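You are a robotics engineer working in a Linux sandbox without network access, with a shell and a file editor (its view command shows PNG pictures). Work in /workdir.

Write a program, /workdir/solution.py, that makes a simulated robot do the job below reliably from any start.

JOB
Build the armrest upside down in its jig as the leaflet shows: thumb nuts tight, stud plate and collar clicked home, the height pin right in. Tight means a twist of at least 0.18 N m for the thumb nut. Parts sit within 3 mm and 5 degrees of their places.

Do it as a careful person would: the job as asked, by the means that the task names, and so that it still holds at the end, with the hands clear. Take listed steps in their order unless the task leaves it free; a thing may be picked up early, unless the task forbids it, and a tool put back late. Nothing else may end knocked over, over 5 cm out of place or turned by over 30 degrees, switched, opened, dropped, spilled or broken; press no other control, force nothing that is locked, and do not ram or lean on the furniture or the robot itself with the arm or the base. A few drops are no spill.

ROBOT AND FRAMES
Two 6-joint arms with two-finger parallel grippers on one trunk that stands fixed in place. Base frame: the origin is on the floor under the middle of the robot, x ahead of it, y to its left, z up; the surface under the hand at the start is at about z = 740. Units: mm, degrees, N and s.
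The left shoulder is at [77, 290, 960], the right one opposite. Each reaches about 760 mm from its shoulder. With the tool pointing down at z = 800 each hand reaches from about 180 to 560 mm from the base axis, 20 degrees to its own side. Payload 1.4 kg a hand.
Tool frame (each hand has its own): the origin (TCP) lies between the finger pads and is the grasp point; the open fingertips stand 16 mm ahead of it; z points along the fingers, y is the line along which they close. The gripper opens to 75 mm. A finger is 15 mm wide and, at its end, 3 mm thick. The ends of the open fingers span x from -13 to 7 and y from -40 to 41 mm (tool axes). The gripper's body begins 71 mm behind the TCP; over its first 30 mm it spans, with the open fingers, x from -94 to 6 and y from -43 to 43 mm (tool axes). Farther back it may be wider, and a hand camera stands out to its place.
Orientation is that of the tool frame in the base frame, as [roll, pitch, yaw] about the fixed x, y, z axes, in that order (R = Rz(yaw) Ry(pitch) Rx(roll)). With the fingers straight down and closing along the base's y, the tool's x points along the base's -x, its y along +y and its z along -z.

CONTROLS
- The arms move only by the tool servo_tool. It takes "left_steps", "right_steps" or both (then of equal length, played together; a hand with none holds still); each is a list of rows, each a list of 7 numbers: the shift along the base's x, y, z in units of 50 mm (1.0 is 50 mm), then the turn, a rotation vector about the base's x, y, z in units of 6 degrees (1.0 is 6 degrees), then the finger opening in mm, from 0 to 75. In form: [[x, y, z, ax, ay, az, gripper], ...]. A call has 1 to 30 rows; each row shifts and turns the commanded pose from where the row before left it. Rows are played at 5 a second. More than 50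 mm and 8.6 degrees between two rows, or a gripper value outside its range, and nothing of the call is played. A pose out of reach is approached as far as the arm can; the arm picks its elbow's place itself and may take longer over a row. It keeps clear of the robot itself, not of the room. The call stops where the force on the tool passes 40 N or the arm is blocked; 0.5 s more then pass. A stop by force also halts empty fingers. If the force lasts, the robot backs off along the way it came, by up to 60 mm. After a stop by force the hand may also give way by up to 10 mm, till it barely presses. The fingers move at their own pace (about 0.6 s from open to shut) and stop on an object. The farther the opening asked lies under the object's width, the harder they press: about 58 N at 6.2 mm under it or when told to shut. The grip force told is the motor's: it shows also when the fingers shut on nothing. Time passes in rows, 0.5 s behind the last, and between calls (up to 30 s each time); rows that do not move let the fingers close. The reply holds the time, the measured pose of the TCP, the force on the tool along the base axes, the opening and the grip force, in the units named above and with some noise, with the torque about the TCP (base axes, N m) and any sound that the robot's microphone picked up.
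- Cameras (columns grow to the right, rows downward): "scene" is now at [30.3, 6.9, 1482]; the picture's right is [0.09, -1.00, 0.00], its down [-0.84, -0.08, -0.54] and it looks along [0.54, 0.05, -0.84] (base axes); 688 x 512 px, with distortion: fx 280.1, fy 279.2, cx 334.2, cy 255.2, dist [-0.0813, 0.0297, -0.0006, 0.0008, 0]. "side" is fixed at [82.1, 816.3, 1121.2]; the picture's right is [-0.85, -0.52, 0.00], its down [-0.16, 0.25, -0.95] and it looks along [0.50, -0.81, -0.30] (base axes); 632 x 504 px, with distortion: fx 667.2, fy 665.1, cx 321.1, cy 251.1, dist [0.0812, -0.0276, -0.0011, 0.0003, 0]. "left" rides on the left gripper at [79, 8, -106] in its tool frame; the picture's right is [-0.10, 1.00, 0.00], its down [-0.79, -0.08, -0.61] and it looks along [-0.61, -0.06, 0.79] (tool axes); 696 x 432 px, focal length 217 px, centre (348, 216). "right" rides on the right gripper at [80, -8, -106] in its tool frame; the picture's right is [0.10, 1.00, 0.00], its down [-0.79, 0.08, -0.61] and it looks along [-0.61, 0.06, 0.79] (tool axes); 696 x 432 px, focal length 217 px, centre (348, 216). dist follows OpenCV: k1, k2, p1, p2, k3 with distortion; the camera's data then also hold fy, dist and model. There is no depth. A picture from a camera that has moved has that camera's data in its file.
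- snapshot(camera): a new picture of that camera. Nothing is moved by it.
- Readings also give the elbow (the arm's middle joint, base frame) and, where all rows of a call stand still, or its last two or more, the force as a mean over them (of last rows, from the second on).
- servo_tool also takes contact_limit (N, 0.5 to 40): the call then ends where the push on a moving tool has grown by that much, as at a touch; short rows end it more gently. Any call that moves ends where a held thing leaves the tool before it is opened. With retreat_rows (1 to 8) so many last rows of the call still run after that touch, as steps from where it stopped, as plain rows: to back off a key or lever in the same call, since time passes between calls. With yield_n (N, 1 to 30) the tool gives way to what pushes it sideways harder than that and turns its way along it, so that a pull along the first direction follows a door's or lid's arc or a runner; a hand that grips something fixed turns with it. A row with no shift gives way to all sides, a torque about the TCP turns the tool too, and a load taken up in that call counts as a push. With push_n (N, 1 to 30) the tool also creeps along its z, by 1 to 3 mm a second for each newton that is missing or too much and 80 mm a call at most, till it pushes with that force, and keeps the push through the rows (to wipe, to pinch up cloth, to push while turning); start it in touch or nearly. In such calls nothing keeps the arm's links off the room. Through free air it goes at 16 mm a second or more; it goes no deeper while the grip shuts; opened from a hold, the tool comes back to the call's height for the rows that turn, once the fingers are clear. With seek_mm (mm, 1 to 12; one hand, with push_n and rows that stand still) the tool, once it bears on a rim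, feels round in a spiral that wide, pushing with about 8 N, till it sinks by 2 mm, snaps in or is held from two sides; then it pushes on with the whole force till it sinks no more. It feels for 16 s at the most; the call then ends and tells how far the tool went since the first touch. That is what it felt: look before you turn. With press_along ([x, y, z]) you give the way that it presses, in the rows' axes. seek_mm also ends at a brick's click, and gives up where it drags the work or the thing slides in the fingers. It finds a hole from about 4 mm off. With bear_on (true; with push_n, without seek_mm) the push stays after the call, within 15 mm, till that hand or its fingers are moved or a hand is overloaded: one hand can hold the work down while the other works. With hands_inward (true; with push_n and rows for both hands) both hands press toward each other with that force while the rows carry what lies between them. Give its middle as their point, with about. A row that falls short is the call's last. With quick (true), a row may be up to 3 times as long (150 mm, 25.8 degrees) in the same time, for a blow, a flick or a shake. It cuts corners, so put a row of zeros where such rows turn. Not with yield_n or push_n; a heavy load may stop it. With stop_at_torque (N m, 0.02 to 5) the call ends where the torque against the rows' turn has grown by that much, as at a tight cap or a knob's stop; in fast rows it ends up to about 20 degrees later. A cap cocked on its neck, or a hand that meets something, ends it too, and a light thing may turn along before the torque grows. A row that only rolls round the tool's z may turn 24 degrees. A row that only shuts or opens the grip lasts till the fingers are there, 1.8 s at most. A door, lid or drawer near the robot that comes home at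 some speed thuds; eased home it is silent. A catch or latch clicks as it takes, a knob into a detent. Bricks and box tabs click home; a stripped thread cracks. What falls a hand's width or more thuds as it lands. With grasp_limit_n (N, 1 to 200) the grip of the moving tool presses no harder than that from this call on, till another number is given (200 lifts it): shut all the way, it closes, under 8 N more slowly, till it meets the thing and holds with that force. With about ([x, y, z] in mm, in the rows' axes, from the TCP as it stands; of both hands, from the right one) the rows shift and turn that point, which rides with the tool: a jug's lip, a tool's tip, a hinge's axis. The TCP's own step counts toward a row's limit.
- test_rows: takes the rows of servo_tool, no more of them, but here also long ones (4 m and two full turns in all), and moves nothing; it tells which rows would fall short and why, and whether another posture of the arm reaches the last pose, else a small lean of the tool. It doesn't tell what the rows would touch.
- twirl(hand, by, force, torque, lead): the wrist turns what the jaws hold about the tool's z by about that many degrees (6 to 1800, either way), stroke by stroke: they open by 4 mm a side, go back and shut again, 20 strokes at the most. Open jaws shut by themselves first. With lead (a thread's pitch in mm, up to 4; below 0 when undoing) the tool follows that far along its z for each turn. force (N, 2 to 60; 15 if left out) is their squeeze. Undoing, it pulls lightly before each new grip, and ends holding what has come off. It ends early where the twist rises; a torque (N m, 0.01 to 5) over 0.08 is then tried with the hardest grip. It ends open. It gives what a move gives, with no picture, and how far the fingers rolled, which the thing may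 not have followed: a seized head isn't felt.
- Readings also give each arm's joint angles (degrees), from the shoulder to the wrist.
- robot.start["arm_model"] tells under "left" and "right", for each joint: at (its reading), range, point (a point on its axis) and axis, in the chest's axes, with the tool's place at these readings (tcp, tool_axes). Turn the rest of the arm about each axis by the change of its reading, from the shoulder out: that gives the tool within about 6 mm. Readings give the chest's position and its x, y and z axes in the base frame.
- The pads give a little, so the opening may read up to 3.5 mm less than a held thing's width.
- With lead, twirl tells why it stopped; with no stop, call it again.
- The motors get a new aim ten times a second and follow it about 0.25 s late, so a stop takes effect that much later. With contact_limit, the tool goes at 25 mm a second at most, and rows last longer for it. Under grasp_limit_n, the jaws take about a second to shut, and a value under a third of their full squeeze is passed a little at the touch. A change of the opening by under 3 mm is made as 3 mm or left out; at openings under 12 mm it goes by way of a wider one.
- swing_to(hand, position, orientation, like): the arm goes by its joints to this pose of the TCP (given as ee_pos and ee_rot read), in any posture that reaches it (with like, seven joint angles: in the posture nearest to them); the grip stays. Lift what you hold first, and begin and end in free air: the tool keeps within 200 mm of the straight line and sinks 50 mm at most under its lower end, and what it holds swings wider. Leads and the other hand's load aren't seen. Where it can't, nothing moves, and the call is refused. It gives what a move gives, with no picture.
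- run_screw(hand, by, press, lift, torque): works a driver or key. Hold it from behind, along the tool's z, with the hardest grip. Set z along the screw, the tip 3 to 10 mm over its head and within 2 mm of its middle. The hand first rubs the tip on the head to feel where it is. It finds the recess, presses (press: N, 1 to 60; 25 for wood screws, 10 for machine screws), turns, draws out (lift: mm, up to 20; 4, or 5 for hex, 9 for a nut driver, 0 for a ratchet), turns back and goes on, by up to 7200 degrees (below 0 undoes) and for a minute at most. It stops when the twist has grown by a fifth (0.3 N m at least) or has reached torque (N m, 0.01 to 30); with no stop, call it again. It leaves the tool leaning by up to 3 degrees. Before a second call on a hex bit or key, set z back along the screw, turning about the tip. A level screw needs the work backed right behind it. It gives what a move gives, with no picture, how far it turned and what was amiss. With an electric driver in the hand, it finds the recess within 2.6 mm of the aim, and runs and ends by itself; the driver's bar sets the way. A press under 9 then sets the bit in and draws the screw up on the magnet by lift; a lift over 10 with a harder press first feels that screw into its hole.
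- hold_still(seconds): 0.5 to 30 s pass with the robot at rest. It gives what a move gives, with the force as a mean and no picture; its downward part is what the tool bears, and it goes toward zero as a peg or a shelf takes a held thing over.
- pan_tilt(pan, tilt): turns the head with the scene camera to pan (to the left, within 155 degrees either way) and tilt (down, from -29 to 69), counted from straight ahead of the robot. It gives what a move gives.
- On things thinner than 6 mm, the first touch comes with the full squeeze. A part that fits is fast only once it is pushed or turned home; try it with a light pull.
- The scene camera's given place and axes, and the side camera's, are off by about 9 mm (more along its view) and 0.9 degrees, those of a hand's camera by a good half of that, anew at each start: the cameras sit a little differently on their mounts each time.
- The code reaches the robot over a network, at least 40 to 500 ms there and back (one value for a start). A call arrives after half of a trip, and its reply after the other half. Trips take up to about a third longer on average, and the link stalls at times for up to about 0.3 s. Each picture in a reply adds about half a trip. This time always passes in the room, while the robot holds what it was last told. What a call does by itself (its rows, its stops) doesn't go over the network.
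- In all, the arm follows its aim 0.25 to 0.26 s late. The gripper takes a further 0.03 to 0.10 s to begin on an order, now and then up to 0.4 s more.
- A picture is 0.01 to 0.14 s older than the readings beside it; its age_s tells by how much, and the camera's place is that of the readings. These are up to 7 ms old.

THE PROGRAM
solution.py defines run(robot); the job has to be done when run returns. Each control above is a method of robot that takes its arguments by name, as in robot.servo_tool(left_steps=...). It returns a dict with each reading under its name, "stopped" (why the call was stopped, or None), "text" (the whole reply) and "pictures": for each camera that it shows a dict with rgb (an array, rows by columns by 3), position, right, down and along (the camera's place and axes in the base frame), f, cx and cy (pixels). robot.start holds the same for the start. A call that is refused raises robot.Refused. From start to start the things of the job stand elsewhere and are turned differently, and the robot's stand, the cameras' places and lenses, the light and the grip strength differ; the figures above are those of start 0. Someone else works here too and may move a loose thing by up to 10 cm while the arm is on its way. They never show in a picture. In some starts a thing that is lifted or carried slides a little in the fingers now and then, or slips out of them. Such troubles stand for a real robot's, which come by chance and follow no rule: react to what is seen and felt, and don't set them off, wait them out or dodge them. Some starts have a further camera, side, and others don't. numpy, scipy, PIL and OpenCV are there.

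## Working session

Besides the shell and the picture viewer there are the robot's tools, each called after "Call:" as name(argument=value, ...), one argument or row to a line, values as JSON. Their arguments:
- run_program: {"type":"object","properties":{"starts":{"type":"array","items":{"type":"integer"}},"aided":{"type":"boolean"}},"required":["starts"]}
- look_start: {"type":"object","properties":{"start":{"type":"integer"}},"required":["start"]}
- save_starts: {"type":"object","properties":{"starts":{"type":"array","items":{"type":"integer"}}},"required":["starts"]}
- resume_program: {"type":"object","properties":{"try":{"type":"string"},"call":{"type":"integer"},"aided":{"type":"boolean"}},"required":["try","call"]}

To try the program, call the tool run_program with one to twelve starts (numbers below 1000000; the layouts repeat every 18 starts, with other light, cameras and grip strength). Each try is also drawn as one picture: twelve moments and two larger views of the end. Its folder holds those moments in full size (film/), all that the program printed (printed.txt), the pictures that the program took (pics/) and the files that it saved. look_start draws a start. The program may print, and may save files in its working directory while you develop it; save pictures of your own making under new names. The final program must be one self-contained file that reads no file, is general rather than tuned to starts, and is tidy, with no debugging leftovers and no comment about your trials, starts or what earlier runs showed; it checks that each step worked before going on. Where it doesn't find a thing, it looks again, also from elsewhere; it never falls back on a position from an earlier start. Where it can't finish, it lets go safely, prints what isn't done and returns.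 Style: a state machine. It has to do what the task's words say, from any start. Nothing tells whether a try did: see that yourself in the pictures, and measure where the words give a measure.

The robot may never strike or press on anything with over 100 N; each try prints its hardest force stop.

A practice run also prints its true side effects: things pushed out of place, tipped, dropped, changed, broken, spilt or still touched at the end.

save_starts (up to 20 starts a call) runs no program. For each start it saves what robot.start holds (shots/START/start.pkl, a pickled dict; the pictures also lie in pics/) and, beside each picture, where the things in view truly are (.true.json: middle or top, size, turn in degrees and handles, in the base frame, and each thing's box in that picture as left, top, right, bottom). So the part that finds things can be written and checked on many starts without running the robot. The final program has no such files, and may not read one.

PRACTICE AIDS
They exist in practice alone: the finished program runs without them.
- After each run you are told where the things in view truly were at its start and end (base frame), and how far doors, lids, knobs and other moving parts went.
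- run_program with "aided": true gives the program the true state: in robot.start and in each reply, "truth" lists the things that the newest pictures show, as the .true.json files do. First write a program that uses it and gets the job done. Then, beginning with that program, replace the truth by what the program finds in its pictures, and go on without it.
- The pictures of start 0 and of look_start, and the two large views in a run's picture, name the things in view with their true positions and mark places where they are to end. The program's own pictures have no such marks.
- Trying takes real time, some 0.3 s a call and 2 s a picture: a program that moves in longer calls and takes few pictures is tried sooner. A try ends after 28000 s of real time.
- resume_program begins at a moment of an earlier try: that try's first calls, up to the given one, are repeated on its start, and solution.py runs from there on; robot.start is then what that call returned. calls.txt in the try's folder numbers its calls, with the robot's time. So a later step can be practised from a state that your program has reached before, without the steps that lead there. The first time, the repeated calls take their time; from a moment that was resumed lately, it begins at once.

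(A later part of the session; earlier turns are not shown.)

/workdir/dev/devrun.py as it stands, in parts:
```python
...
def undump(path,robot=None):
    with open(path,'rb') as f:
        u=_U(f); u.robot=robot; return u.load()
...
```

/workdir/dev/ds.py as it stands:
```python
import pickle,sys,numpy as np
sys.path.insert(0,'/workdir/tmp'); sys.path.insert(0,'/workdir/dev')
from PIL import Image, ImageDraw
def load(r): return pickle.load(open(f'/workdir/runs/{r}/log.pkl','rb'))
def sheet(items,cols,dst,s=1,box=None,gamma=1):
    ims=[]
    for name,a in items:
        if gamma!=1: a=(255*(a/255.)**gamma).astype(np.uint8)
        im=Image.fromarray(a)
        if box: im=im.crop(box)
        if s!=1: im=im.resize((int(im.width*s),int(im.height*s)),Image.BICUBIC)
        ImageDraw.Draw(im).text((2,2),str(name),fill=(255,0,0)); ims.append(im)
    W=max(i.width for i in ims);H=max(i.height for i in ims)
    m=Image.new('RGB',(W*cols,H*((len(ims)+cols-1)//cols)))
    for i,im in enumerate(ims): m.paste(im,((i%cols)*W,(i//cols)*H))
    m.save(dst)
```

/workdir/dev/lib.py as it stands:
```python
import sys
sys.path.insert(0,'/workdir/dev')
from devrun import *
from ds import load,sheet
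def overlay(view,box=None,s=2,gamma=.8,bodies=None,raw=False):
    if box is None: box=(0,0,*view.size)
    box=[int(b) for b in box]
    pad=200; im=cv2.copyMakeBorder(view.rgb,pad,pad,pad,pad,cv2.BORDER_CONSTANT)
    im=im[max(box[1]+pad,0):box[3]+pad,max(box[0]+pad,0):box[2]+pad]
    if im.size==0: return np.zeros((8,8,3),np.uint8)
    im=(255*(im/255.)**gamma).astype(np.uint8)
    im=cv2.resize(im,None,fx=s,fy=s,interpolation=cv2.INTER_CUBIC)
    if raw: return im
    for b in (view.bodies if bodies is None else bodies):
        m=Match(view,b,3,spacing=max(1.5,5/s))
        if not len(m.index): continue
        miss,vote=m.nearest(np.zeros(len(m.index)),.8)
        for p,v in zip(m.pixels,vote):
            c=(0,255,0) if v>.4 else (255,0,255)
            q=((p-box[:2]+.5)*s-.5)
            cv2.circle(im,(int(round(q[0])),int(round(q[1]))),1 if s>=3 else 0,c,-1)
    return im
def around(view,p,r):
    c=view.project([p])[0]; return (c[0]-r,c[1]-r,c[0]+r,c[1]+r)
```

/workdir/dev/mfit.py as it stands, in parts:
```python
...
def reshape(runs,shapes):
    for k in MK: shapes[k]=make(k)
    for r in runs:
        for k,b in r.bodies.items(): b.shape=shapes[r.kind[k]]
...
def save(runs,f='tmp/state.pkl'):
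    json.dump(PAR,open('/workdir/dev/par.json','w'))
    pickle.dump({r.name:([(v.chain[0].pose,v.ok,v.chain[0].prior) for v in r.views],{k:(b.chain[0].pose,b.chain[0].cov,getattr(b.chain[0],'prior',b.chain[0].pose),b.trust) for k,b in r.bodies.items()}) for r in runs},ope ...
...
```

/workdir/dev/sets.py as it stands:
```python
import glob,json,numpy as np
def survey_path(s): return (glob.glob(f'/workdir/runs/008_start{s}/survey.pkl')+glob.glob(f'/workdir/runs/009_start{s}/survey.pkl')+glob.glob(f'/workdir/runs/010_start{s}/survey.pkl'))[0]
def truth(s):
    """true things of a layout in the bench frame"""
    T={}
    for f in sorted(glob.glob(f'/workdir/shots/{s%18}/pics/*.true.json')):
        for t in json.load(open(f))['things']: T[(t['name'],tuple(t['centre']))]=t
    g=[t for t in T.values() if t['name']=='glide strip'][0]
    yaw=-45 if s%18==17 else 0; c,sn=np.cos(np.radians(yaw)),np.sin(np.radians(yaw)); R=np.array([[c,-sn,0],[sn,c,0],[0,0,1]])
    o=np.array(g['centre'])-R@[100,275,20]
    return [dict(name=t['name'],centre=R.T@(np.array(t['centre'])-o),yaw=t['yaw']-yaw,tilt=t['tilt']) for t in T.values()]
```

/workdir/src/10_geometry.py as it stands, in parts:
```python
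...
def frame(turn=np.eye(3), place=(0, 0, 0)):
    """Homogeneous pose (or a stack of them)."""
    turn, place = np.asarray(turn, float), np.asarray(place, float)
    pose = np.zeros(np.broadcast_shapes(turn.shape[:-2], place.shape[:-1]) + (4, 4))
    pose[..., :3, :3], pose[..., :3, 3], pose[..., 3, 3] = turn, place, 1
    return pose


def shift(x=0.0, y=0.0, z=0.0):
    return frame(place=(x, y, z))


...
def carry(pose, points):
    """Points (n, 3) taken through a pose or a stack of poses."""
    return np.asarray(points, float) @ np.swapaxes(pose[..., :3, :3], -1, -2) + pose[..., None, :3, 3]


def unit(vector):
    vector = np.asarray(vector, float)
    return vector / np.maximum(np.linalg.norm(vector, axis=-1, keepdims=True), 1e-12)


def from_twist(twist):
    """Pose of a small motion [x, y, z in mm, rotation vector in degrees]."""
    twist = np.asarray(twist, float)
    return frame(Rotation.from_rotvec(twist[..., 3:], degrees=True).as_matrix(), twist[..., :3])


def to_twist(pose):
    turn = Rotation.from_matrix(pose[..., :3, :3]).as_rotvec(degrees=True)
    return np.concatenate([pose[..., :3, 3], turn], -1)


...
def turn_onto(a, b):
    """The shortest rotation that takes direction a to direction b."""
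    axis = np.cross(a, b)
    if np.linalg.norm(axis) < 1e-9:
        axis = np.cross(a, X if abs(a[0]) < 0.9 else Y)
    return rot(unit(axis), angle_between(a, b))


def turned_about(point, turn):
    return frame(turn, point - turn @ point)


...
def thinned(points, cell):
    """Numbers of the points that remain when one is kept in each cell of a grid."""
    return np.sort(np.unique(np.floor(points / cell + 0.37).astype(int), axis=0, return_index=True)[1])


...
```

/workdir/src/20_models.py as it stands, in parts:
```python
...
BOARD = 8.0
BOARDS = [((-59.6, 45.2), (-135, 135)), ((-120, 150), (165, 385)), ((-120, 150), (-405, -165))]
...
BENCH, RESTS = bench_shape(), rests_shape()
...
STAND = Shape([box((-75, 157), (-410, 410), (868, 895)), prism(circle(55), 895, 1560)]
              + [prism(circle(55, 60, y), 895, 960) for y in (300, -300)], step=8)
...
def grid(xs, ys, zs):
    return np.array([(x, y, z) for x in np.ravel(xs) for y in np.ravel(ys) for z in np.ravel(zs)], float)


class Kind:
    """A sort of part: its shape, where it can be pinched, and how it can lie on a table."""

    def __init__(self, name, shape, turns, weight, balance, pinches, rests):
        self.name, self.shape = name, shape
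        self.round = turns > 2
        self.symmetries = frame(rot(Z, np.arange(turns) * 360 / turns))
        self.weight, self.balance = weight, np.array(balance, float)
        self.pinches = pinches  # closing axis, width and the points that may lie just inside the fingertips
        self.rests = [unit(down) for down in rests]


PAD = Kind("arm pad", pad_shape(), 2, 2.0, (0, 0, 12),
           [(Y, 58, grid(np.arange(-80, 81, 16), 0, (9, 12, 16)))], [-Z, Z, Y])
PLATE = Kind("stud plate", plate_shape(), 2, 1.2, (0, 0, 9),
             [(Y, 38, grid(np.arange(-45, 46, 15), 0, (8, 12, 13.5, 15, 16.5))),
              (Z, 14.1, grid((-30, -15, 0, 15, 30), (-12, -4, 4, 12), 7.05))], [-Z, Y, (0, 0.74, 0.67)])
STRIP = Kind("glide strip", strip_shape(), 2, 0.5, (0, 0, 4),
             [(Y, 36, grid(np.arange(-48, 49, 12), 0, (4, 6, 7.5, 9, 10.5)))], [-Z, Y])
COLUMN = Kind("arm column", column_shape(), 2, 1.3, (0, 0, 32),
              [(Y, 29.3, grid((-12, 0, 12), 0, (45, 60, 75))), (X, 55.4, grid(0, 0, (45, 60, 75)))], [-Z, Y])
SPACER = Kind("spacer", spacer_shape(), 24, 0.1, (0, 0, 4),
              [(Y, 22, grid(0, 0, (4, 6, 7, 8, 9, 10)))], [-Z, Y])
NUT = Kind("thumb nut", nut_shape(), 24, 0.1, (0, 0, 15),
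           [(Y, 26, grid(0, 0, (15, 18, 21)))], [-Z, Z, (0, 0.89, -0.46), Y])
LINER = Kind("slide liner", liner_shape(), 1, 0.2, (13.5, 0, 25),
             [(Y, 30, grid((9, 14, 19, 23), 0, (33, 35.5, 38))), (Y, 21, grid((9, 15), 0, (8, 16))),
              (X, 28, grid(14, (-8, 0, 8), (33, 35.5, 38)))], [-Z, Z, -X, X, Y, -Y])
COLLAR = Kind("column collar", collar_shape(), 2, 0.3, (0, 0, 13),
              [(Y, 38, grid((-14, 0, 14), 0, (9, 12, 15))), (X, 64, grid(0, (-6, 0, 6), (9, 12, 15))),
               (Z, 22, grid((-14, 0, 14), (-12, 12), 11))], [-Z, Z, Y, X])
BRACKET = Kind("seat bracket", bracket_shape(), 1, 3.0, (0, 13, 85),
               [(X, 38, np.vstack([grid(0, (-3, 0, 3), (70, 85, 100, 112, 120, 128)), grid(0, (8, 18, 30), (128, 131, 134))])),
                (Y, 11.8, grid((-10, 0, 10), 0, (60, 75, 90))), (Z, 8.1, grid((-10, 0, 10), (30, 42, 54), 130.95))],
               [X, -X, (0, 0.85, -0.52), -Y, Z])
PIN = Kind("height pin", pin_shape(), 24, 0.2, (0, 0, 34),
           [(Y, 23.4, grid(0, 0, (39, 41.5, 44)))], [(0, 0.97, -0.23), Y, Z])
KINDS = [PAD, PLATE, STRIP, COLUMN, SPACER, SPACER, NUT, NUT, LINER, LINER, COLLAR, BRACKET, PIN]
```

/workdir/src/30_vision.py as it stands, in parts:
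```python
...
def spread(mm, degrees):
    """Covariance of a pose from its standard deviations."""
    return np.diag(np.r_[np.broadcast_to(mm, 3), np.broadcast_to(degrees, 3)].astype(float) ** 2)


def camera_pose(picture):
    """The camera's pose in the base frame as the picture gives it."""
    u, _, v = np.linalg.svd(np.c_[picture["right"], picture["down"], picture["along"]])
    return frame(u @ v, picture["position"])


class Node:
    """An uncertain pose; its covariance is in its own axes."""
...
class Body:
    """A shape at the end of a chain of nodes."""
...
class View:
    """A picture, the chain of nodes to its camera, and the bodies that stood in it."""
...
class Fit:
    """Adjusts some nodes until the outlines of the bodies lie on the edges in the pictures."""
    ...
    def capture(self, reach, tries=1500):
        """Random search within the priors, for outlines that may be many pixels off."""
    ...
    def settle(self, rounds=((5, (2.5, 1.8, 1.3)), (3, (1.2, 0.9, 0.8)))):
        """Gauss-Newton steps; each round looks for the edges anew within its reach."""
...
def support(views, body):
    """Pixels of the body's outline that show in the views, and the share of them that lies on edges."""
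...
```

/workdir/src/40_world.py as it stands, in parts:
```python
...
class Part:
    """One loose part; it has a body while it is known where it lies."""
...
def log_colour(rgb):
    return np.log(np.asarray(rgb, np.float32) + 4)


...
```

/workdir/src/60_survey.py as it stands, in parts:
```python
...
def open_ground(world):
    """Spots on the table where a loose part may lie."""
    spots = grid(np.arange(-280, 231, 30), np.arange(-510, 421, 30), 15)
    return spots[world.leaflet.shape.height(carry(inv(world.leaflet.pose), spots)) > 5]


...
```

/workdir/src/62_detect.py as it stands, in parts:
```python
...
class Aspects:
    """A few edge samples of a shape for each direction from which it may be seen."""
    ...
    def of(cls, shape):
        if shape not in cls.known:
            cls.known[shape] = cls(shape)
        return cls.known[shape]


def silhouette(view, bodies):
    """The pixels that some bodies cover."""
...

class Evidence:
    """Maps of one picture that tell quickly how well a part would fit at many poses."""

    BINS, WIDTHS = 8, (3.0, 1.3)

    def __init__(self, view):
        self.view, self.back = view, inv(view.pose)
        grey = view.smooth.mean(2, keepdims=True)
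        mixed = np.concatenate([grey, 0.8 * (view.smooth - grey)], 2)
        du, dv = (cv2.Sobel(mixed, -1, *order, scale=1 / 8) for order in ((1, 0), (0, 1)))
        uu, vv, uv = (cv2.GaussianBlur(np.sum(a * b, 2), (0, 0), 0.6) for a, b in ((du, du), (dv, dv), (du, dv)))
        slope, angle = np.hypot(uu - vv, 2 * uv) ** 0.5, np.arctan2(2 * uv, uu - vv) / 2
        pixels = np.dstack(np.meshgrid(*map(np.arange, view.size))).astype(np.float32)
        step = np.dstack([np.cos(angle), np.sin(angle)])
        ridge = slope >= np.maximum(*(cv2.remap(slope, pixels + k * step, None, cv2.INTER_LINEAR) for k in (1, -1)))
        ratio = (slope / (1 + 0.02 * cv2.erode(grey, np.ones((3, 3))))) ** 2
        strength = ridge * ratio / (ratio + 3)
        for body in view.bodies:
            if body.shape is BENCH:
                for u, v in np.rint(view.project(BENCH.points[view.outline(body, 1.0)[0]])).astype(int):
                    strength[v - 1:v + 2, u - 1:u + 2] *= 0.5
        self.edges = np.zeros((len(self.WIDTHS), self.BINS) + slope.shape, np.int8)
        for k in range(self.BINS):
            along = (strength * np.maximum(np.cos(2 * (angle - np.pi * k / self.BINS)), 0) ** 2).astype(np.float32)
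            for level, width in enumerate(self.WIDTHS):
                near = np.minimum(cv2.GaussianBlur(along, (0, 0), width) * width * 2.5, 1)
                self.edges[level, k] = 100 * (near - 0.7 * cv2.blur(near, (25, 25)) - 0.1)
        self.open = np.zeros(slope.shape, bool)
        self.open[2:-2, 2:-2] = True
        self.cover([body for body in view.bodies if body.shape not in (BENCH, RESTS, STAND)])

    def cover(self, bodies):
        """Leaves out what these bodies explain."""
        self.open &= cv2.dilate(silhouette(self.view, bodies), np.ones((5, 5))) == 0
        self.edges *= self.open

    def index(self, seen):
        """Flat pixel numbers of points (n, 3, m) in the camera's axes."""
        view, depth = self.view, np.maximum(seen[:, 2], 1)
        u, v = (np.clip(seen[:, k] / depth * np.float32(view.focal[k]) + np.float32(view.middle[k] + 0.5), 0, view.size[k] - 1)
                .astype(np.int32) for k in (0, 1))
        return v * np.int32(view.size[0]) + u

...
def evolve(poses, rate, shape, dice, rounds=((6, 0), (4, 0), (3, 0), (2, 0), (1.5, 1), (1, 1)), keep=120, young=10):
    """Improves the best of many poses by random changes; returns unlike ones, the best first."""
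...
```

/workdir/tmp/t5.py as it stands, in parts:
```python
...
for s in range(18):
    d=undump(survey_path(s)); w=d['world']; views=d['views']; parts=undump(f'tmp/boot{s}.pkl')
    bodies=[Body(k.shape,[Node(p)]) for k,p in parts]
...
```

View /workdir/tmp/a.png

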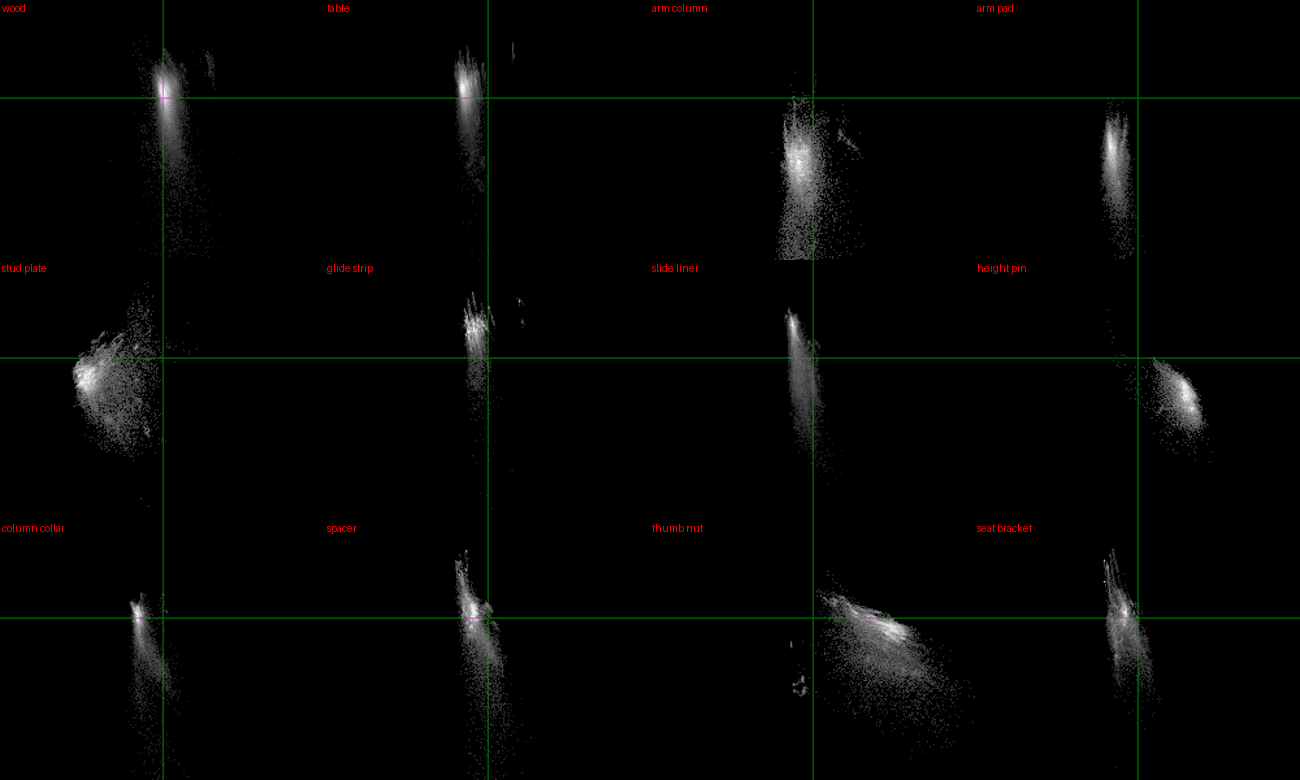

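```bash
cd /workdir; python - <<'E'
p='src/62_detect.py'; s=open(p).read()
s=s.replace("""        self.open = np.zeros(slope.shape, bool)
""","""        self.busy = np.minimum(cv2.GaussianBlur((strength ** 2).astype(np.float32), (0, 0), 1.8) * 4.5, 1)
        self.busy = np.rint(100 * (self.busy - 0.4 * cv2.blur(self.busy, (25, 25)))).astype(np.int8)
        self.materials = materials_in(view)
        self.open = np.zeros(slope.shape, bool)
""")
s=s.replace('''class Evidence:
''','''def materials_in(view):
    """For each material the pixels that may show it, judged against the colour of the boards."""
    colour = log_colour(view.smooth)
    wood = silhouette(view, [body for body in view.bodies if body.shape is BENCH]) > silhouette(
        view, [body for body in view.bodies if body.shape not in (BENCH, RESTS, STAND)])
    usual = np.median(colour[wood], 0) if wood.sum() > 1500 else np.median(colour[:150], (0, 1)) + [0.05, -0.15, -0.3]
    red, green, blue = np.moveaxis(colour - usual, 2, 0)
    light, warmth, tint = (red + green + blue) / 3, red - blue, green - (red + blue) / 2
    neutral = (warmth > -0.6) & (np.abs(tint) < 0.2)
    return {"blue": warmth < -0.6, "red": (warmth > 0.3) & (tint < -0.22), "yellow": (warmth > 0.45) & (tint > 0.14),
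            "black": neutral & (light < -0.5) & (warmth < 0.05), "white": neutral & (warmth < -0.08) & (light > -0.5),
            "grey": neutral & (warmth < -0.18), "metal": neutral & (warmth < -0.06)}


class Evidence:
''')
s+='''

def lowest(shape, turns):
    """How far below its origin the shape reaches when turned."""
    return (turns[..., 2, :] @ shape.corners.T).min(-1)


def ground_under(place):
    """The height of the board or the table at a place."""
    return BOARD * any(xs[0] < place[0] < xs[1] and ys[0] < place[1] < ys[1] for xs, ys in BOARDS)


def lying_turns(kind, dice):
    """Turns in which a part may lie: on each of its rests, level or leaning, facing every way."""
    step = min(230 / kind.shape.radius, 15)
    turns = []
    for down in kind.rests:
        upright = abs(down[2]) > 0.99
        yaws = np.arange(0, 360 / (len(kind.symmetries) if upright else 1), step)
        level = rot(Z, yaws) @ turn_onto(down, -Z)
        turns.append(level)
        for lean in (4, 8, 12, 16, 22) if kind is BRACKET else (8,):
            turns.append(from_twist(dice.normal(size=(len(level), 6)) * [0, 0, 0, lean, lean, step])[:, :3, :3] @ level)
    return np.concatenate(turns)


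class Finder:
    """Finds parts in a set of pictures of some stretch of the bench."""

    CELL, LAYERS = 4.0, 20

    def __init__(self, views, spots, dice):
        self.views, self.dice = views, dice
        self.maps = [Evidence(view) for view in views]
        self.low = spots.min(0)[:2] - 110
        xs, ys = (np.arange(a, b + 110, self.CELL) for a, b in zip(self.low, spots.max(0)))
        self.cells = (len(xs), len(ys), self.LAYERS)
        voxels = grid(xs, ys, np.arange(self.LAYERS) * self.CELL).astype(np.float32)
        self.ground = np.zeros(self.cells[:2], np.uint8)
        self.ground[tuple(np.rint((spots[:, :2] - self.low) / self.CELL).astype(int).T)] = 1
        self.ground = cv2.dilate(self.ground, np.ones((9, 9))) > 0
        self.sights = []
        for evidence in self.maps:
            seen = voxels @ evidence.back[:3, :3].T.astype(np.float32) + evidence.back[:3, 3].astype(np.float32)
            near = np.flatnonzero((seen[:, 2] > 30) & (np.einsum("nk,nk->n", seen, seen) < 430 ** 2))
            pixels = evidence.index(seen[near].T[None])[0]
            shown = evidence.open.ravel()[pixels]
            self.sights.append((near[shown].astype(np.int32), pixels[shown]))

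    def edges_in_space(self, material):
        """For each cell of space, how well the pictures agree on an edge of this material."""
        total, count = np.zeros((2, np.prod(self.cells)), np.float32)
        for evidence, (cells, pixels) in zip(self.maps, self.sights):
            near = cv2.dilate(evidence.materials[material].astype(np.uint8), np.ones((4, 4)))
            total[cells] += (evidence.busy * near * evidence.open).ravel()[pixels]
            count[cells] += evidence.open.ravel()[pixels]
        volume = (total / (count + 1)).reshape(self.cells)
        volume[..., -1] = 0
        return volume

    def guesses(self, kind):
        """Poses on the table or a board at which many of the part's edges meet edges in space."""
        shape, volume = kind.shape, self.edges_in_space(kind.material)
        most = cv2.blur(volume.max(2), (max(3, int(shape.radius / 5)),) * 2) * self.ground
        i, j = np.unravel_index(np.argsort(-most.ravel())[:int(50 * shape.radius)], most.shape)
        volume = np.pad(volume, ((32, 32), (32, 32), (0, 0)))
        strides = np.array(volume.strides) // volume.itemsize
        cells, turns, poses = (i + 32) * strides[0] + (j + 32) * strides[1], lying_turns(kind, self.dice), []
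        aspects = Aspects.of(shape)
        for turn, bottom in zip(turns, lowest(shape, turns)):
            points = aspects.points[np.argmax(aspects.WAYS @ turn[2]), :, ::2].T @ turn.T
            for height in (0, BOARD) + (2 * BOARD,) * (kind in (STRIP, PIN)):
                origin = np.r_[-(turn @ shape.centre)[:2], height - bottom]
                steps = np.rint((points + origin) / self.CELL).astype(int)
                steps[:, 2] = np.clip(steps[:, 2], 0, self.LAYERS - 1)
                score = volume.ravel()[cells + (steps @ strides)[:, None]].sum(0)
                best = np.argpartition(-score, 40)[:1 + min(39, 2500 // len(turns))] if len(turns) < 64 else \\
                    np.argsort(-score)[:1 + 2500 // len(turns)]
                poses.append(frame(turn, np.c_[self.low + self.CELL * np.c_[i, j][best], np.zeros(len(best))] + origin))
        return np.concatenate(poses)

    def likeness(self, part):
        """The share of the part's pixels that have its colour."""
        right = total = 0
        for evidence in self.maps:
            covered = (silhouette(evidence.view, [part.body]) > 0) & evidence.open
            right, total = right + np.sum(evidence.materials[part.kind.material] & covered), total + covered.sum()
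        return right / max(total, 1)

    def judge(self, part, pose, cov):
        """Fits the part from a pose; gives the merit of the result, and the result."""
        part.put(pose, cov)
        views = [copy.copy(view) for view in self.views]
        for view in views:
            view.bodies = view.bodies + [part.body]
        fit = Fit(views, [part.node]).settle()
        shown, share = support(views, part.body)
        merit = (share - 0.3) * np.sqrt(shown) if share > 0.42 and self.likeness(part) > 0.35 else 0
        return merit, part.pose, fit.cov + spread(0.3, 0.3)

    def find(self, part, hints=()):
        """Looks for one part and tells whether it was found."""
        kind, shape = part.kind, part.kind.shape
        poses = np.concatenate([self.guesses(kind), np.reshape(hints, (-1, 4, 4))])
        poses, scores = evolve(poses, lambda poses, level: sum(m.score(shape, poses, level) for m in self.maps), shape, self.dice)
        results = []
        while len(results) < 4 and len(poses) and scores[0] > 0.55 * (results[0][1] if results else 0):
            results.append((self.judge(part, poses[0], spread(2, 3)), scores[0]))
            unlike = kind.differences(poses, poses[0]) > 5
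            poses, scores = poses[unlike], scores[unlike]
        merit, pose, cov = max((result for result, _ in results), key=lambda result: result[0], default=(0, None, None))
        if merit > 3:
            level = kind.levelled(pose)
            if kind.differences(level, pose) < 6:
                level_merit, *result = self.judge(part, level, upright_spread(level, 2, 0.3, 0.3, 3))
                pose, cov = result if level_merit > 0.92 * merit else (pose, cov)
        part.merit = merit
        if merit <= 3:
            part.body = None
            return False
        part.put(pose, cov)
        for evidence in self.maps:
            evidence.view.bodies.append(part.body)
            evidence.cover([part.body])
        return True
'''
s=s.replace("""                best = np.argpartition(-score, 40)[:1 + min(39, 2500 // len(turns))] if len(turns) < 64 else \\
                    np.argsort(-score)[:1 + 2500 // len(turns)]
""","""                best = np.argpartition(-score, each)[:each]
""").replace("""        aspects = Aspects.of(shape)
        for turn, bottom""","""        aspects, each = Aspects.of(shape), 1 + 2500 // len(turns)
        for turn, bottom""")
# move helpers to the models
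i=s.index('def lowest('); j=s.index('def lying_turns(')
helpers=s[i:j]; s=s[:i]+s[j:]
open(p,'w').write(s)
p='src/20_models.py'; s=open(p).read()
s=s.replace('class Kind:',helpers+'class Kind:')
s=s.replace("""        self.rests = [unit(down) for down in rests]
""","""        self.rests = [unit(down) for down in rests]
        self.material = max(shape.solids, key=lambda solid: np.prod(solid.half)).material

    def twin(self, pose, like):
        \"\"\"Of the poses that look the same, the one nearest to another.\"\"\"
        relative = np.swapaxes(pose[..., :3, :3], -1, -2) @ like[..., :3, :3]
        angle = np.degrees(np.arctan2(relative[..., 1, 0] - relative[..., 0, 1], relative[..., 0, 0] + relative[..., 1, 1]))
        step = 360 / len(self.symmetries)
        return pose @ frame(rot(Z, angle if self.round else step * np.rint(angle / step)))

    def differences(self, poses, pose):
        \"\"\"How far the part's corners lie from those at another pose.\"\"\"
        corners = self.shape.centre + self.shape.half * grid(*3 * [(-0.8, 0.8)])
        return np.linalg.norm(carry(self.twin(poses, pose), corners) - carry(pose, corners), axis=-1).max(-1)

    def downs(self):
        \"\"\"All directions in the part's own axes that may point down when it lies.\"\"\"
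        downs = np.vstack([self.symmetries[:, :3, :3] @ down for down in self.rests])
        return downs[thinned(downs, 0.01)]

    def levelled(self, pose):
        \"\"\"The pose in which the part lies on the board or the table, on its nearest rest.\"\"\"
        downs = self.downs() @ pose[:3, :3].T
        middle = carry(pose, [self.balance])[0]
        level = turned_about(middle, turn_onto(downs[downs[:, 2].argmin()], -Z)) @ pose
        level[2, 3] = ground_under(middle) - lowest(self.shape, level[:3, :3])
        return level
""")
open(p,'w').write(s)
p='src/30_vision.py'; s=open(p).read()
s=s.replace('''def camera_pose(''','''def upright_spread(pose, across, up, lean, yaw):
    """Covariance, in a pose's own axes, of deviations given along and about the bench's axes."""
    back = np.kron(np.eye(2), pose[:3, :3].T)
    return back @ spread((across, across, up), (lean, lean, yaw)) @ back.T


def camera_pose(''')
open(p,'w').write(s)
E
cat > tmp/t7.py <<'E'
import sys,time; sys.path.insert(0,'dev')
from lib import *
from sets import *
for s in map(int,sys.argv[1:]):
    d=undump(survey_path(s)); w=d['world']; views=d['views']; boot=undump(f'tmp/boot{s}.pkl')
    t=time.time(); f=Finder(views,open_ground(w),np.random.default_rng(0)); out=['%d init %.1f'%(s,time.time()-t)]
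    for kind in [COLUMN,PAD,PLATE,STRIP,NUT,NUT,PIN,LINER,LINER,COLLAR,BRACKET,SPACER,SPACER]:
        t=time.time(); p=Part(kind); ok=f.find(p)
        e=min(kind.differences(p.pose,b) for k,b in boot if k is kind) if ok else -1
        out.append('%s %.0f %s%.1f (%.0fs)'%(kind.name.split()[-1],p.merit,'' if 0<=e<3 else '!!!',e,time.time()-t))
    print('; '.join(out),flush=True)
E
timeout 500 python tmp/t7.py 0 5
```

```text
0 init 2.4; column 23 0.1 (2s); pad 29 0.2 (2s); plate 24 0.4 (1s); strip 27 0.1 (1s); nut 14 0.4 (1s); nut 10 0.5 (1s); pin 14 0.0 (1s); liner 20 0.1 (1s); liner 12 0.2 (1s); collar 20 0.2 (1s); bracket 30 0.1 (3s); spacer 10 0.7 (1s); spacer 6 !!!482.4 (1s)
5 init 2.3; column 24 0.2 (1s); pad 30 0.8 (2s); plate 28 0.6 (1s); strip 29 0.2 (1s); nut 15 0.3 (1s); nut 14 0.5 (1s); pin 13 0.4 (1s); liner 23 0.1 (1s); liner 19 0.1 (1s); collar 21 0.3 (1s); bracket 0 !!!-1.0 (3s); spacer 12 0.8 (1s); spacer 11 0.6 (1s)
```

```bash
cd /workdir; (timeout 500 python tmp/t7.py 1 2 3 4 6 7 8 9 > tmp/o1.txt &  timeout 500 python tmp/t7.py 10 11 12 13 14 15 16 17 > tmp/o2.txt; wait); cat tmp/o1.txt tmp/o2.txt | sed 's/ ([0-9]s)//g'
```

```text
1 init 2.8; column 29 0.2; pad 35 0.5; plate 26 0.4; strip 27 0.0; nut 13 0.4; nut 13 0.3; pin 16 0.1; liner 20 0.1; liner 12 !!!36.2; collar 24 0.1; bracket 26 0.2; spacer 13 1.0; spacer 12 !!!25.5
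2 init 2.9; column 33 0.1; pad 48 0.1; plate 29 0.7; strip 32 0.1; nut 17 0.4; nut 13 0.4; pin 16 0.1; liner 20 0.2; liner 19 0.2; collar 22 0.2; bracket 26 0.0; spacer 13 0.7; spacer 10 !!!8.4
3 init 2.5; column 34 0.2; pad 31 0.7; plate 32 0.3; strip 36 0.1; nut 15 0.4; nut 14 0.5; pin 14 0.2; liner 21 0.7; liner 18 0.5; collar 26 0.1; bracket 22 0.1; spacer 9 1.6; spacer 10 !!!8.0
4 init 2.7; column 34 0.2; pad 43 0.1; plate 34 0.2; strip 33 0.0; nut 16 0.4; nut 13 0.3; pin 15 0.6; liner 21 0.2; liner 19 0.7; collar 29 0.2; bracket 28 0.0; spacer 11 0.8; spacer 10 0.8
6 init 2.6; column 33 0.2; pad 31 0.1; plate 28 0.6; strip 33 0.1; nut 15 0.6; nut 16 0.2; pin 14 0.2; liner 18 0.3; liner 17 0.2; collar 19 0.2; bracket 31 0.1; spacer 9 2.0; spacer 13 0.9
7 init 2.4; column 32 0.1; pad 33 0.2; plate 22 0.2; strip 31 0.1; nut 16 0.1; nut 12 0.3; pin 15 0.1; liner 25 0.1; liner 22 0.2; collar 25 0.1; bracket 24 0.1; spacer 10 !!!24.8; spacer 5 !!!476.9
8 init 2.6; column 24 0.2; pad 25 0.2; plate 20 0.4; strip 28 0.0; nut 12 0.2; nut 12 0.3; pin 13 0.5; liner 14 0.7; liner 14 0.2; collar 15 0.5; bracket 21 0.6; spacer 9 1.1; spacer 9 0.2
9 init 2.6; column 25 0.2; pad 29 0.1; plate 20 1.0; strip 26 0.1; nut 17 0.3; nut 13 0.9; pin 13 0.1; liner 20 0.3; liner 17 0.4; collar 23 0.1; bracket 26 0.2; spacer 12 1.1; spacer 10 0.8
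10 init 2.8; column 24 0.1; pad 34 0.4; plate 24 0.5; strip 35 0.1; nut 14 0.4; nut 11 0.4; pin 17 0.4; liner 23 0.0; liner 18 0.3; collar 20 0.4; bracket 27 0.4; spacer 9 0.7; spacer 3 !!!526.9
11 init 2.8; column 34 0.0; pad 35 0.1; plate 30 0.8; strip 31 0.1; nut 16 0.3; nut 16 0.9; pin 16 0.4; liner 26 0.3; liner 21 0.1; collar 13 0.9; bracket 28 0.2; spacer 12 0.6; spacer 10 1.1
12 init 2.5; column 18 0.1; pad 23 0.2; plate 21 0.1; strip 29 0.0; nut 13 1.5; nut 11 0.8; pin 13 0.1; liner 17 0.4; liner 15 0.4; collar 22 0.1; bracket 27 0.2; spacer 10 1.0; spacer 10 0.6
13 init 2.6; column 28 0.1; pad 35 0.5; plate 29 0.5; strip 26 0.1; nut 18 0.6; nut 18 0.4; pin 16 0.2; liner 21 0.2; liner 19 0.5; collar 29 0.0; bracket 31 0.3; spacer 13 1.1; spacer 11 1.3
14 init 2.3; column 30 0.0; pad 38 0.1; plate 26 0.4; strip 30 0.1; nut 12 0.5; nut 12 1.2; pin 11 0.9; liner 17 0.3; liner 13 0.3; collar 18 0.5; bracket 20 0.2; spacer 5 !!!8.4; spacer 6 !!!26.1
15 init 2.3; column 26 0.1; pad 32 0.2; plate 29 0.7; strip 29 0.0; nut 18 0.4; nut 16 0.4; pin 14 0.3; liner 22 0.5; liner 19 0.5; collar 24 0.2; bracket 22 0.0; spacer 13 0.7; spacer 9 1.2
16 init 2.9; column 30 0.2; pad 40 0.1; plate 28 0.5; strip 29 0.1; nut 16 0.5; nut 14 0.6; pin 15 0.5; liner 22 0.1; liner 21 0.2; collar 26 0.2; bracket 26 0.1; spacer 12 !!!4.9; spacer 13 !!!25.0
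17 init 2.5; column 31 0.1; pad 39 0.1; plate 25 0.7; strip 32 0.0; nut 15 0.4; nut 8 0.3; pin 14 0.1; liner 19 0.3; liner 18 0.6; collar 22 0.4; bracket 24 0.1; spacer 13 1.4; spacer 12 0.8
```

```bash
cd /workdir; cat > tmp/t8.py <<'E'
import sys,time; sys.path.insert(0,'dev')
from lib import *
from sets import *
s=int(sys.argv[1]); K=globals()[sys.argv[2]]; which=int(sys.argv[3])
d=undump(survey_path(s)); w=d['world']; views=d['views']; boot=undump(f'tmp/boot{s}.pkl')
tgt=[b for k,b in boot if k is K][which]
for k,b in boot:
    if b is not tgt and (K is SPACER or k is not SPACER):
        for v in views: v.bodies.append(Body(k.shape,[Node(b)]))
f=Finder(views,open_ground(w),np.random.default_rng(0))
P=f.guesses(K); e=K.differences(P,tgt); rate=lambda P,l:sum(m.score(K.shape,P,l) for m in f.maps)
sc=rate(P,0); o=np.argsort(e)[:5]
print(len(P),'nearest',e[o],'ranks',[(sc>sc[k]).sum() for k in o],sc[o],'best',sc.max(),'true',rate(tgt[None],0),rate(tgt[None],1))
P,sc=evolve(P,rate,K.shape,f.dice); p=Part(K)
for i in range(5):
    r=f.judge(p,P[0],spread(2,3)); print('%.0f'%sc[0],P[0][:3,3],'err %.1f'%K.differences(P[0],tgt),'merit %.1f'%r[0],'like %.2f'%f.likeness(p))
    u=K.differences(P,P[0])>5; P,sc=P[u],sc[u]
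r=f.judge(p,tgt,spread(2,3)); print('true merit',r[0],'like',f.likeness(p),tgt[:3,3])
vs=sorted(views,key=lambda v:-support([v],p.body)[0])[:6]
sheet([(v.n,overlay(v,around(v,p.middle,K.shape.radius*1.2+15),s=130/(K.shape.radius*1.2+15),bodies=[p.body],raw=r)) for r in (1,0) for v in vs],6,f'tmp/c{s}.png')
E
for a in "1 LINER 1" "1 LINER 0" "5 BRACKET 0" "0 SPACER 0" "7 SPACER 0" "10 SPACER 1" "14 SPACER 1"; do echo $a; timeout 100 python tmp/t8.py $a; done; python -c "
from PIL import Image
ims=[Image.open(f'tmp/c{s}.png') for s in (5,0,7)]
m=Image.new('RGB',(max(i.width for i in ims),sum(i.height for i in ims))); y=0
for i in ims: m.paste(i,(0,y)); y+=i.height
m.save('tmp/a.png')"
```

```text
1 LINER 1
5400 nearest [27.92 30.32 36.23 42.98 50.36] ranks [np.int64(2), np.int64(1), np.int64(0), np.int64(765), np.int64(228)] [168.52 186.64 205.91  50.51  72.17] best 205.91347089851908 true [406.91] [400.57]
192 [ 116.85 -212.24    8.37] err 34.7 merit 11.7 like 0.79
173 [ 114.21 -194.99    6.08] err 28.0 merit 10.0 like 0.78
166 [ 121.76 -213.72    9.3 ] err 35.4 merit 11.9 like 0.79
153 [ 114.13 -191.86   10.22] err 25.9 merit 9.7 like 0.79
144 [ 116.2  -209.46    5.89] err 36.0 merit 11.1 like 0.79
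true merit 22.89888652690836 like 0.8291902272484797 [  98.7  -193.57    7.76]
1 LINER 0
5400 nearest [1.28 3.26 3.39 5.55 5.61] ranks [np.int64(0), np.int64(2), np.int64(1), np.int64(12), np.int64(5)] [309.8  271.94 287.05 195.21 231.02] best 309.80474217813213 true [308.4] [312.04]
339 [  -3.07 -256.36    8.39] err 2.7 merit 19.8 like 0.86
304 [  -3.92 -252.54    7.99] err 2.6 merit 20.0 like 0.86
287 [  -7.32 -254.27   11.56] err 5.1 merit 19.7 like 0.87
239 [  -1.32 -249.41    8.74] err 6.3 merit 19.4 like 0.86
235 [  -7.54 -249.22    7.78] err 6.2 merit 19.4 like 0.86
true merit 20.00794056277176 like 0.8627752176139273 [  -3.63 -254.16    7.86]
5 BRACKET 0
7800 nearest [105.55 111.44 117.93 123.53 137.09] ranks [np.int64(5796), np.int64(7161), np.int64(7674), np.int64(4578), np.int64(7715)] [ -55.69  -80.62 -109.    -41.34 -113.85] best 217.1953460482016 true [440.91] [515.67]
225 [233.54 277.1  138.98] err 487.4 merit 0.0 like 0.99
210 [240.93 276.65 133.84] err 486.5 merit 0.0 like 0.99
196 [229.34 151.97   6.7 ] err 485.6 merit 0.0 like 0.98
183 [231.49 276.66 136.08] err 485.6 merit 0.0 like 0.99
177 [237.6  275.57 135.43] err 485.1 merit 0.0 like 0.99
true merit 23.977933933020303 like 0.9877449811644652 [ 180.42 -203.54   18.26]
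0 SPACER 0
5100 nearest [522.93 523.35 524.09 524.43 524.55] ranks [np.int64(4250), np.int64(4061), np.int64(1837), np.int64(2136), np.int64(2194)] [-11.06  -9.8   -0.61  -2.    -2.21] best 49.40833079430604 true [49.37] [50.67]
58 [217.07 248.02  -0.96] err 585.3 merit 5.6 like 1.00
52 [216.25 252.98   0.04] err 590.2 merit 4.9 like 1.00
52 [219.89 266.48  11.  ] err 611.8 merit 3.3 like 1.00
51 [209.5  241.19  16.65] err 578.9 merit 0.0 like 1.00
50 [224.2  258.64  17.07] err 612.7 merit 0.0 like 1.00
true merit 9.637358136254848 like 0.5591682419659736 [  74.48 -318.34    7.78]
7 SPACER 0
5100 nearest [136.84 137.33 137.54 138.03 138.28] ranks [np.int64(3), np.int64(0), np.int64(22), np.int64(11), np.int64(119)] [46.23 56.05 32.49 38.68 20.4 ] best 56.05225981130947 true [45.66] [50.51]
55 [  34.77 -236.33    8.99] err 140.6 merit 0.0 like 0.18
53 [  33.91 -237.96    2.41] err 140.9 merit 0.0 like 0.18
46 [  35.06 -232.74   12.33] err 140.2 merit 0.0 like 0.18
45 [  34.3  -200.91    9.45] err 147.4 merit 0.0 like 0.23
43 [  31.76 -237.24   10.13] err 147.1 merit 0.0 like 0.17
true merit 10.75836284925471 like 0.9584850691915513 [ 154.21 -231.9     5.33]
10 SPACER 1
5100 nearest [565.1  565.82 567.13 567.29 567.85] ranks [np.int64(2455), np.int64(2662), np.int64(2185), np.int64(3426), np.int64(2358)] [-4.18 -5.07 -2.92 -8.87 -3.74] best 40.04635574530742 true [75.95] [87.62]
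62 [198.3  248.49   7.81] err 615.2 merit 3.1 like 1.00
59 [204.68 252.86   2.17] err 620.4 merit 5.6 like 1.00
56 [195.82 257.42  11.1 ] err 623.3 merit 0.0 like 1.00
56 [191.05 244.12  14.84] err 609.5 merit 3.6 like 1.00
54 [213.33 234.32   2.38] err 605.6 merit 5.5 like 1.00
true merit 10.635791424957127 like 0.4987117091325508 [  87.23 -356.21    7.38]
14 SPACER 1
5100 nearest [6.83 7.49 8.2  8.42 8.85] ranks [np.int64(0), np.int64(40), np.int64(1), np.int64(6), np.int64(225)] [75.58 45.95 74.75 61.8  28.9 ] best 75.58367952691111 true [80.87] [61.97]
72 [ -32.58 -226.93   12.14] err 3.9 merit 3.3 like 0.86
70 [ -32.24 -229.27   10.43] err 6.9 merit 6.4 like 0.80
70 [ -32.53 -227.64   14.68] err 9.7 merit 0.0 like 0.82
68 [ -34.48 -229.34   14.03] err 12.1 merit 0.0 like 0.81
67 [ -34.08 -226.6    12.85] err 7.3 merit 3.1 like 0.86
true merit 5.4593505004808005 like 0.9065372829417774 [ -34.18 -225.9    11.31]
```

View /workdir/tmp/a.png

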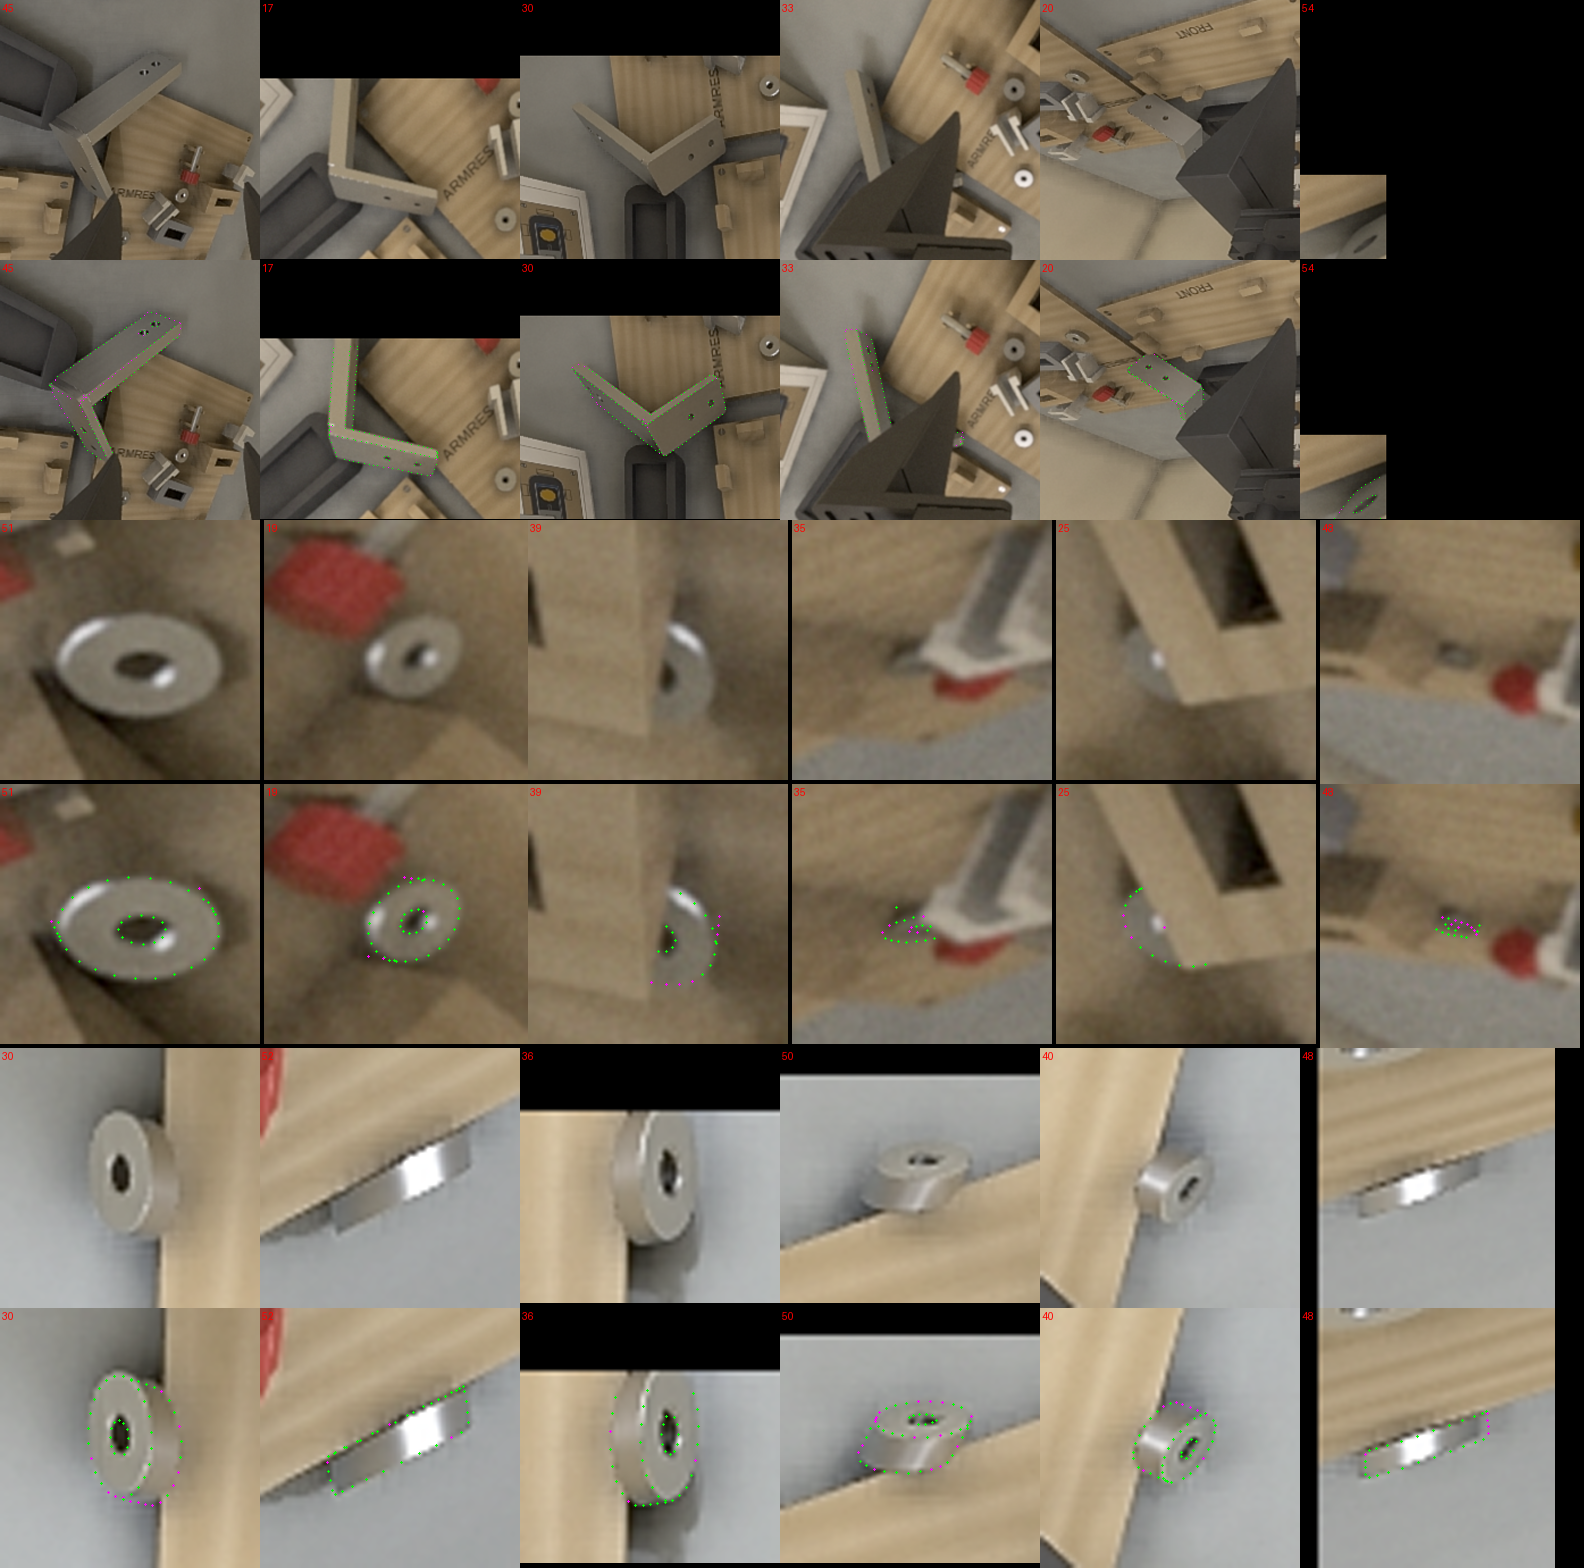

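```bash
cd /workdir; cat > tmp/t9.py <<'E'
import sys,time; sys.path.insert(0,'dev')
from lib import *
from sets import *
LT={2:(268,-28,2),4:(287,-23,5),8:(314,0,0),9:(288,3,0),12:(294,92,0),13:(300,-1,-3),14:(290,52,3)}
ims=[]
for s in range(18):
    d=undump(survey_path(s)); w=d['world']; pic=d['scene']
    camera=Node(w.base@camera_pose(pic),spread(9,1))
    v=View(pic,[camera],[w.bench]); f=Fit([v],[camera]); f.capture(8); f.settle()
    t=time.time(); ev=Evidence(v)
    g=grid(np.arange(150,260,8),np.arange(-150,151,6),np.arange(-9,10,3))
    P=frame(rot(Z,g[:,2]),g*[1,1,0]); sc=ev.score(LEAFLET,P,0); k=sc.argmax()
    n=w.leaflet.chain[0]; n.pose=P[k]; n.cov=spread((8,8,.1),(.05,.05,2)); v.bodies=[w.leaflet]; Fit([v],[n]).settle()
    a=to_twist(n.pose@shift(96.5))[[0,1,5]]; t=time.time()-t
    ims.append((s,overlay(v,around(v,carry(n.pose,[(70,0,130)])[0],110),s=1.5)))
    n.cov=spread((8,8,.1),(.05,.05,2)); f=Fit(d['views'],[n]); f.capture(12); f.settle()
    print(s,a,to_twist(n.pose@shift(96.5))[[0,1,5]],LT.get(s),'%.2f'%support(d['views'],w.leaflet)[1],'%.1fs'%t)
sheet(ims[:12],6,'tmp/a.png')
E
timeout 300 python tmp/t9.py
```

```text
0 [305.74  56.03   0.3 ] [308.58  55.96  -0.84] None 0.45 0.2s
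1 [304.06 107.36   2.98] [305.9  107.5    3.16] None 0.44 0.1s
2 [267.91 -27.8    1.81] [266.3  -27.62   1.71] (268, -28, 2) 0.45 0.1s
3 [314.93  -0.53   0.21] [318.72   0.62  -0.43] None 0.50 0.1s
4 [287.57 -23.35   4.66] [290.9  -21.38   5.02] (287, -23, 5) 0.49 0.1s
5 [303.44  75.21   0.18] [306.66  78.72  -0.3 ] None 0.51 0.1s
6 [313.83   0.01  -0.13] [316.42   0.02   0.21] None 0.44 0.1s
7 [287.09 127.11   3.06] [290.22 125.87   2.74] None 0.51 0.1s
8 [314.89  -0.06   0.12] [317.3    0.67   0.12] (314, 0, 0) 0.50 0.1s
9 [290.21   3.1   -0.18] [290.67   3.74  -0.18] (288, 3, 0) 0.47 0.1s
10 [276.23  51.6   -5.91] [279.04  49.94  -7.41] None 0.48 0.1s
11 [302.05  57.93  -1.  ] [305.71  58.48  -1.19] None 0.43 0.1s
12 [298.1   92.59  -0.32] [298.13  94.61  -0.53] (294, 92, 0) 0.42 0.1s
13 [300.51  -1.    -3.14] [302.41  -1.47  -3.56] (300, -1, -3) 0.50 0.1s
14 [291.74  51.42   2.81] [294.84  50.39   2.81] (290, 52, 3) 0.48 0.1s
15 [299.41 -14.61   2.92] [299.05 -13.43   3.51] None 0.42 0.1s
16 [287.62  24.97   2.2 ] [286.24  24.42   1.96] None 0.44 0.1s
17 [266.88 -68.02   1.52] [272.53 -66.07   1.35] None 0.51 0.1s
```

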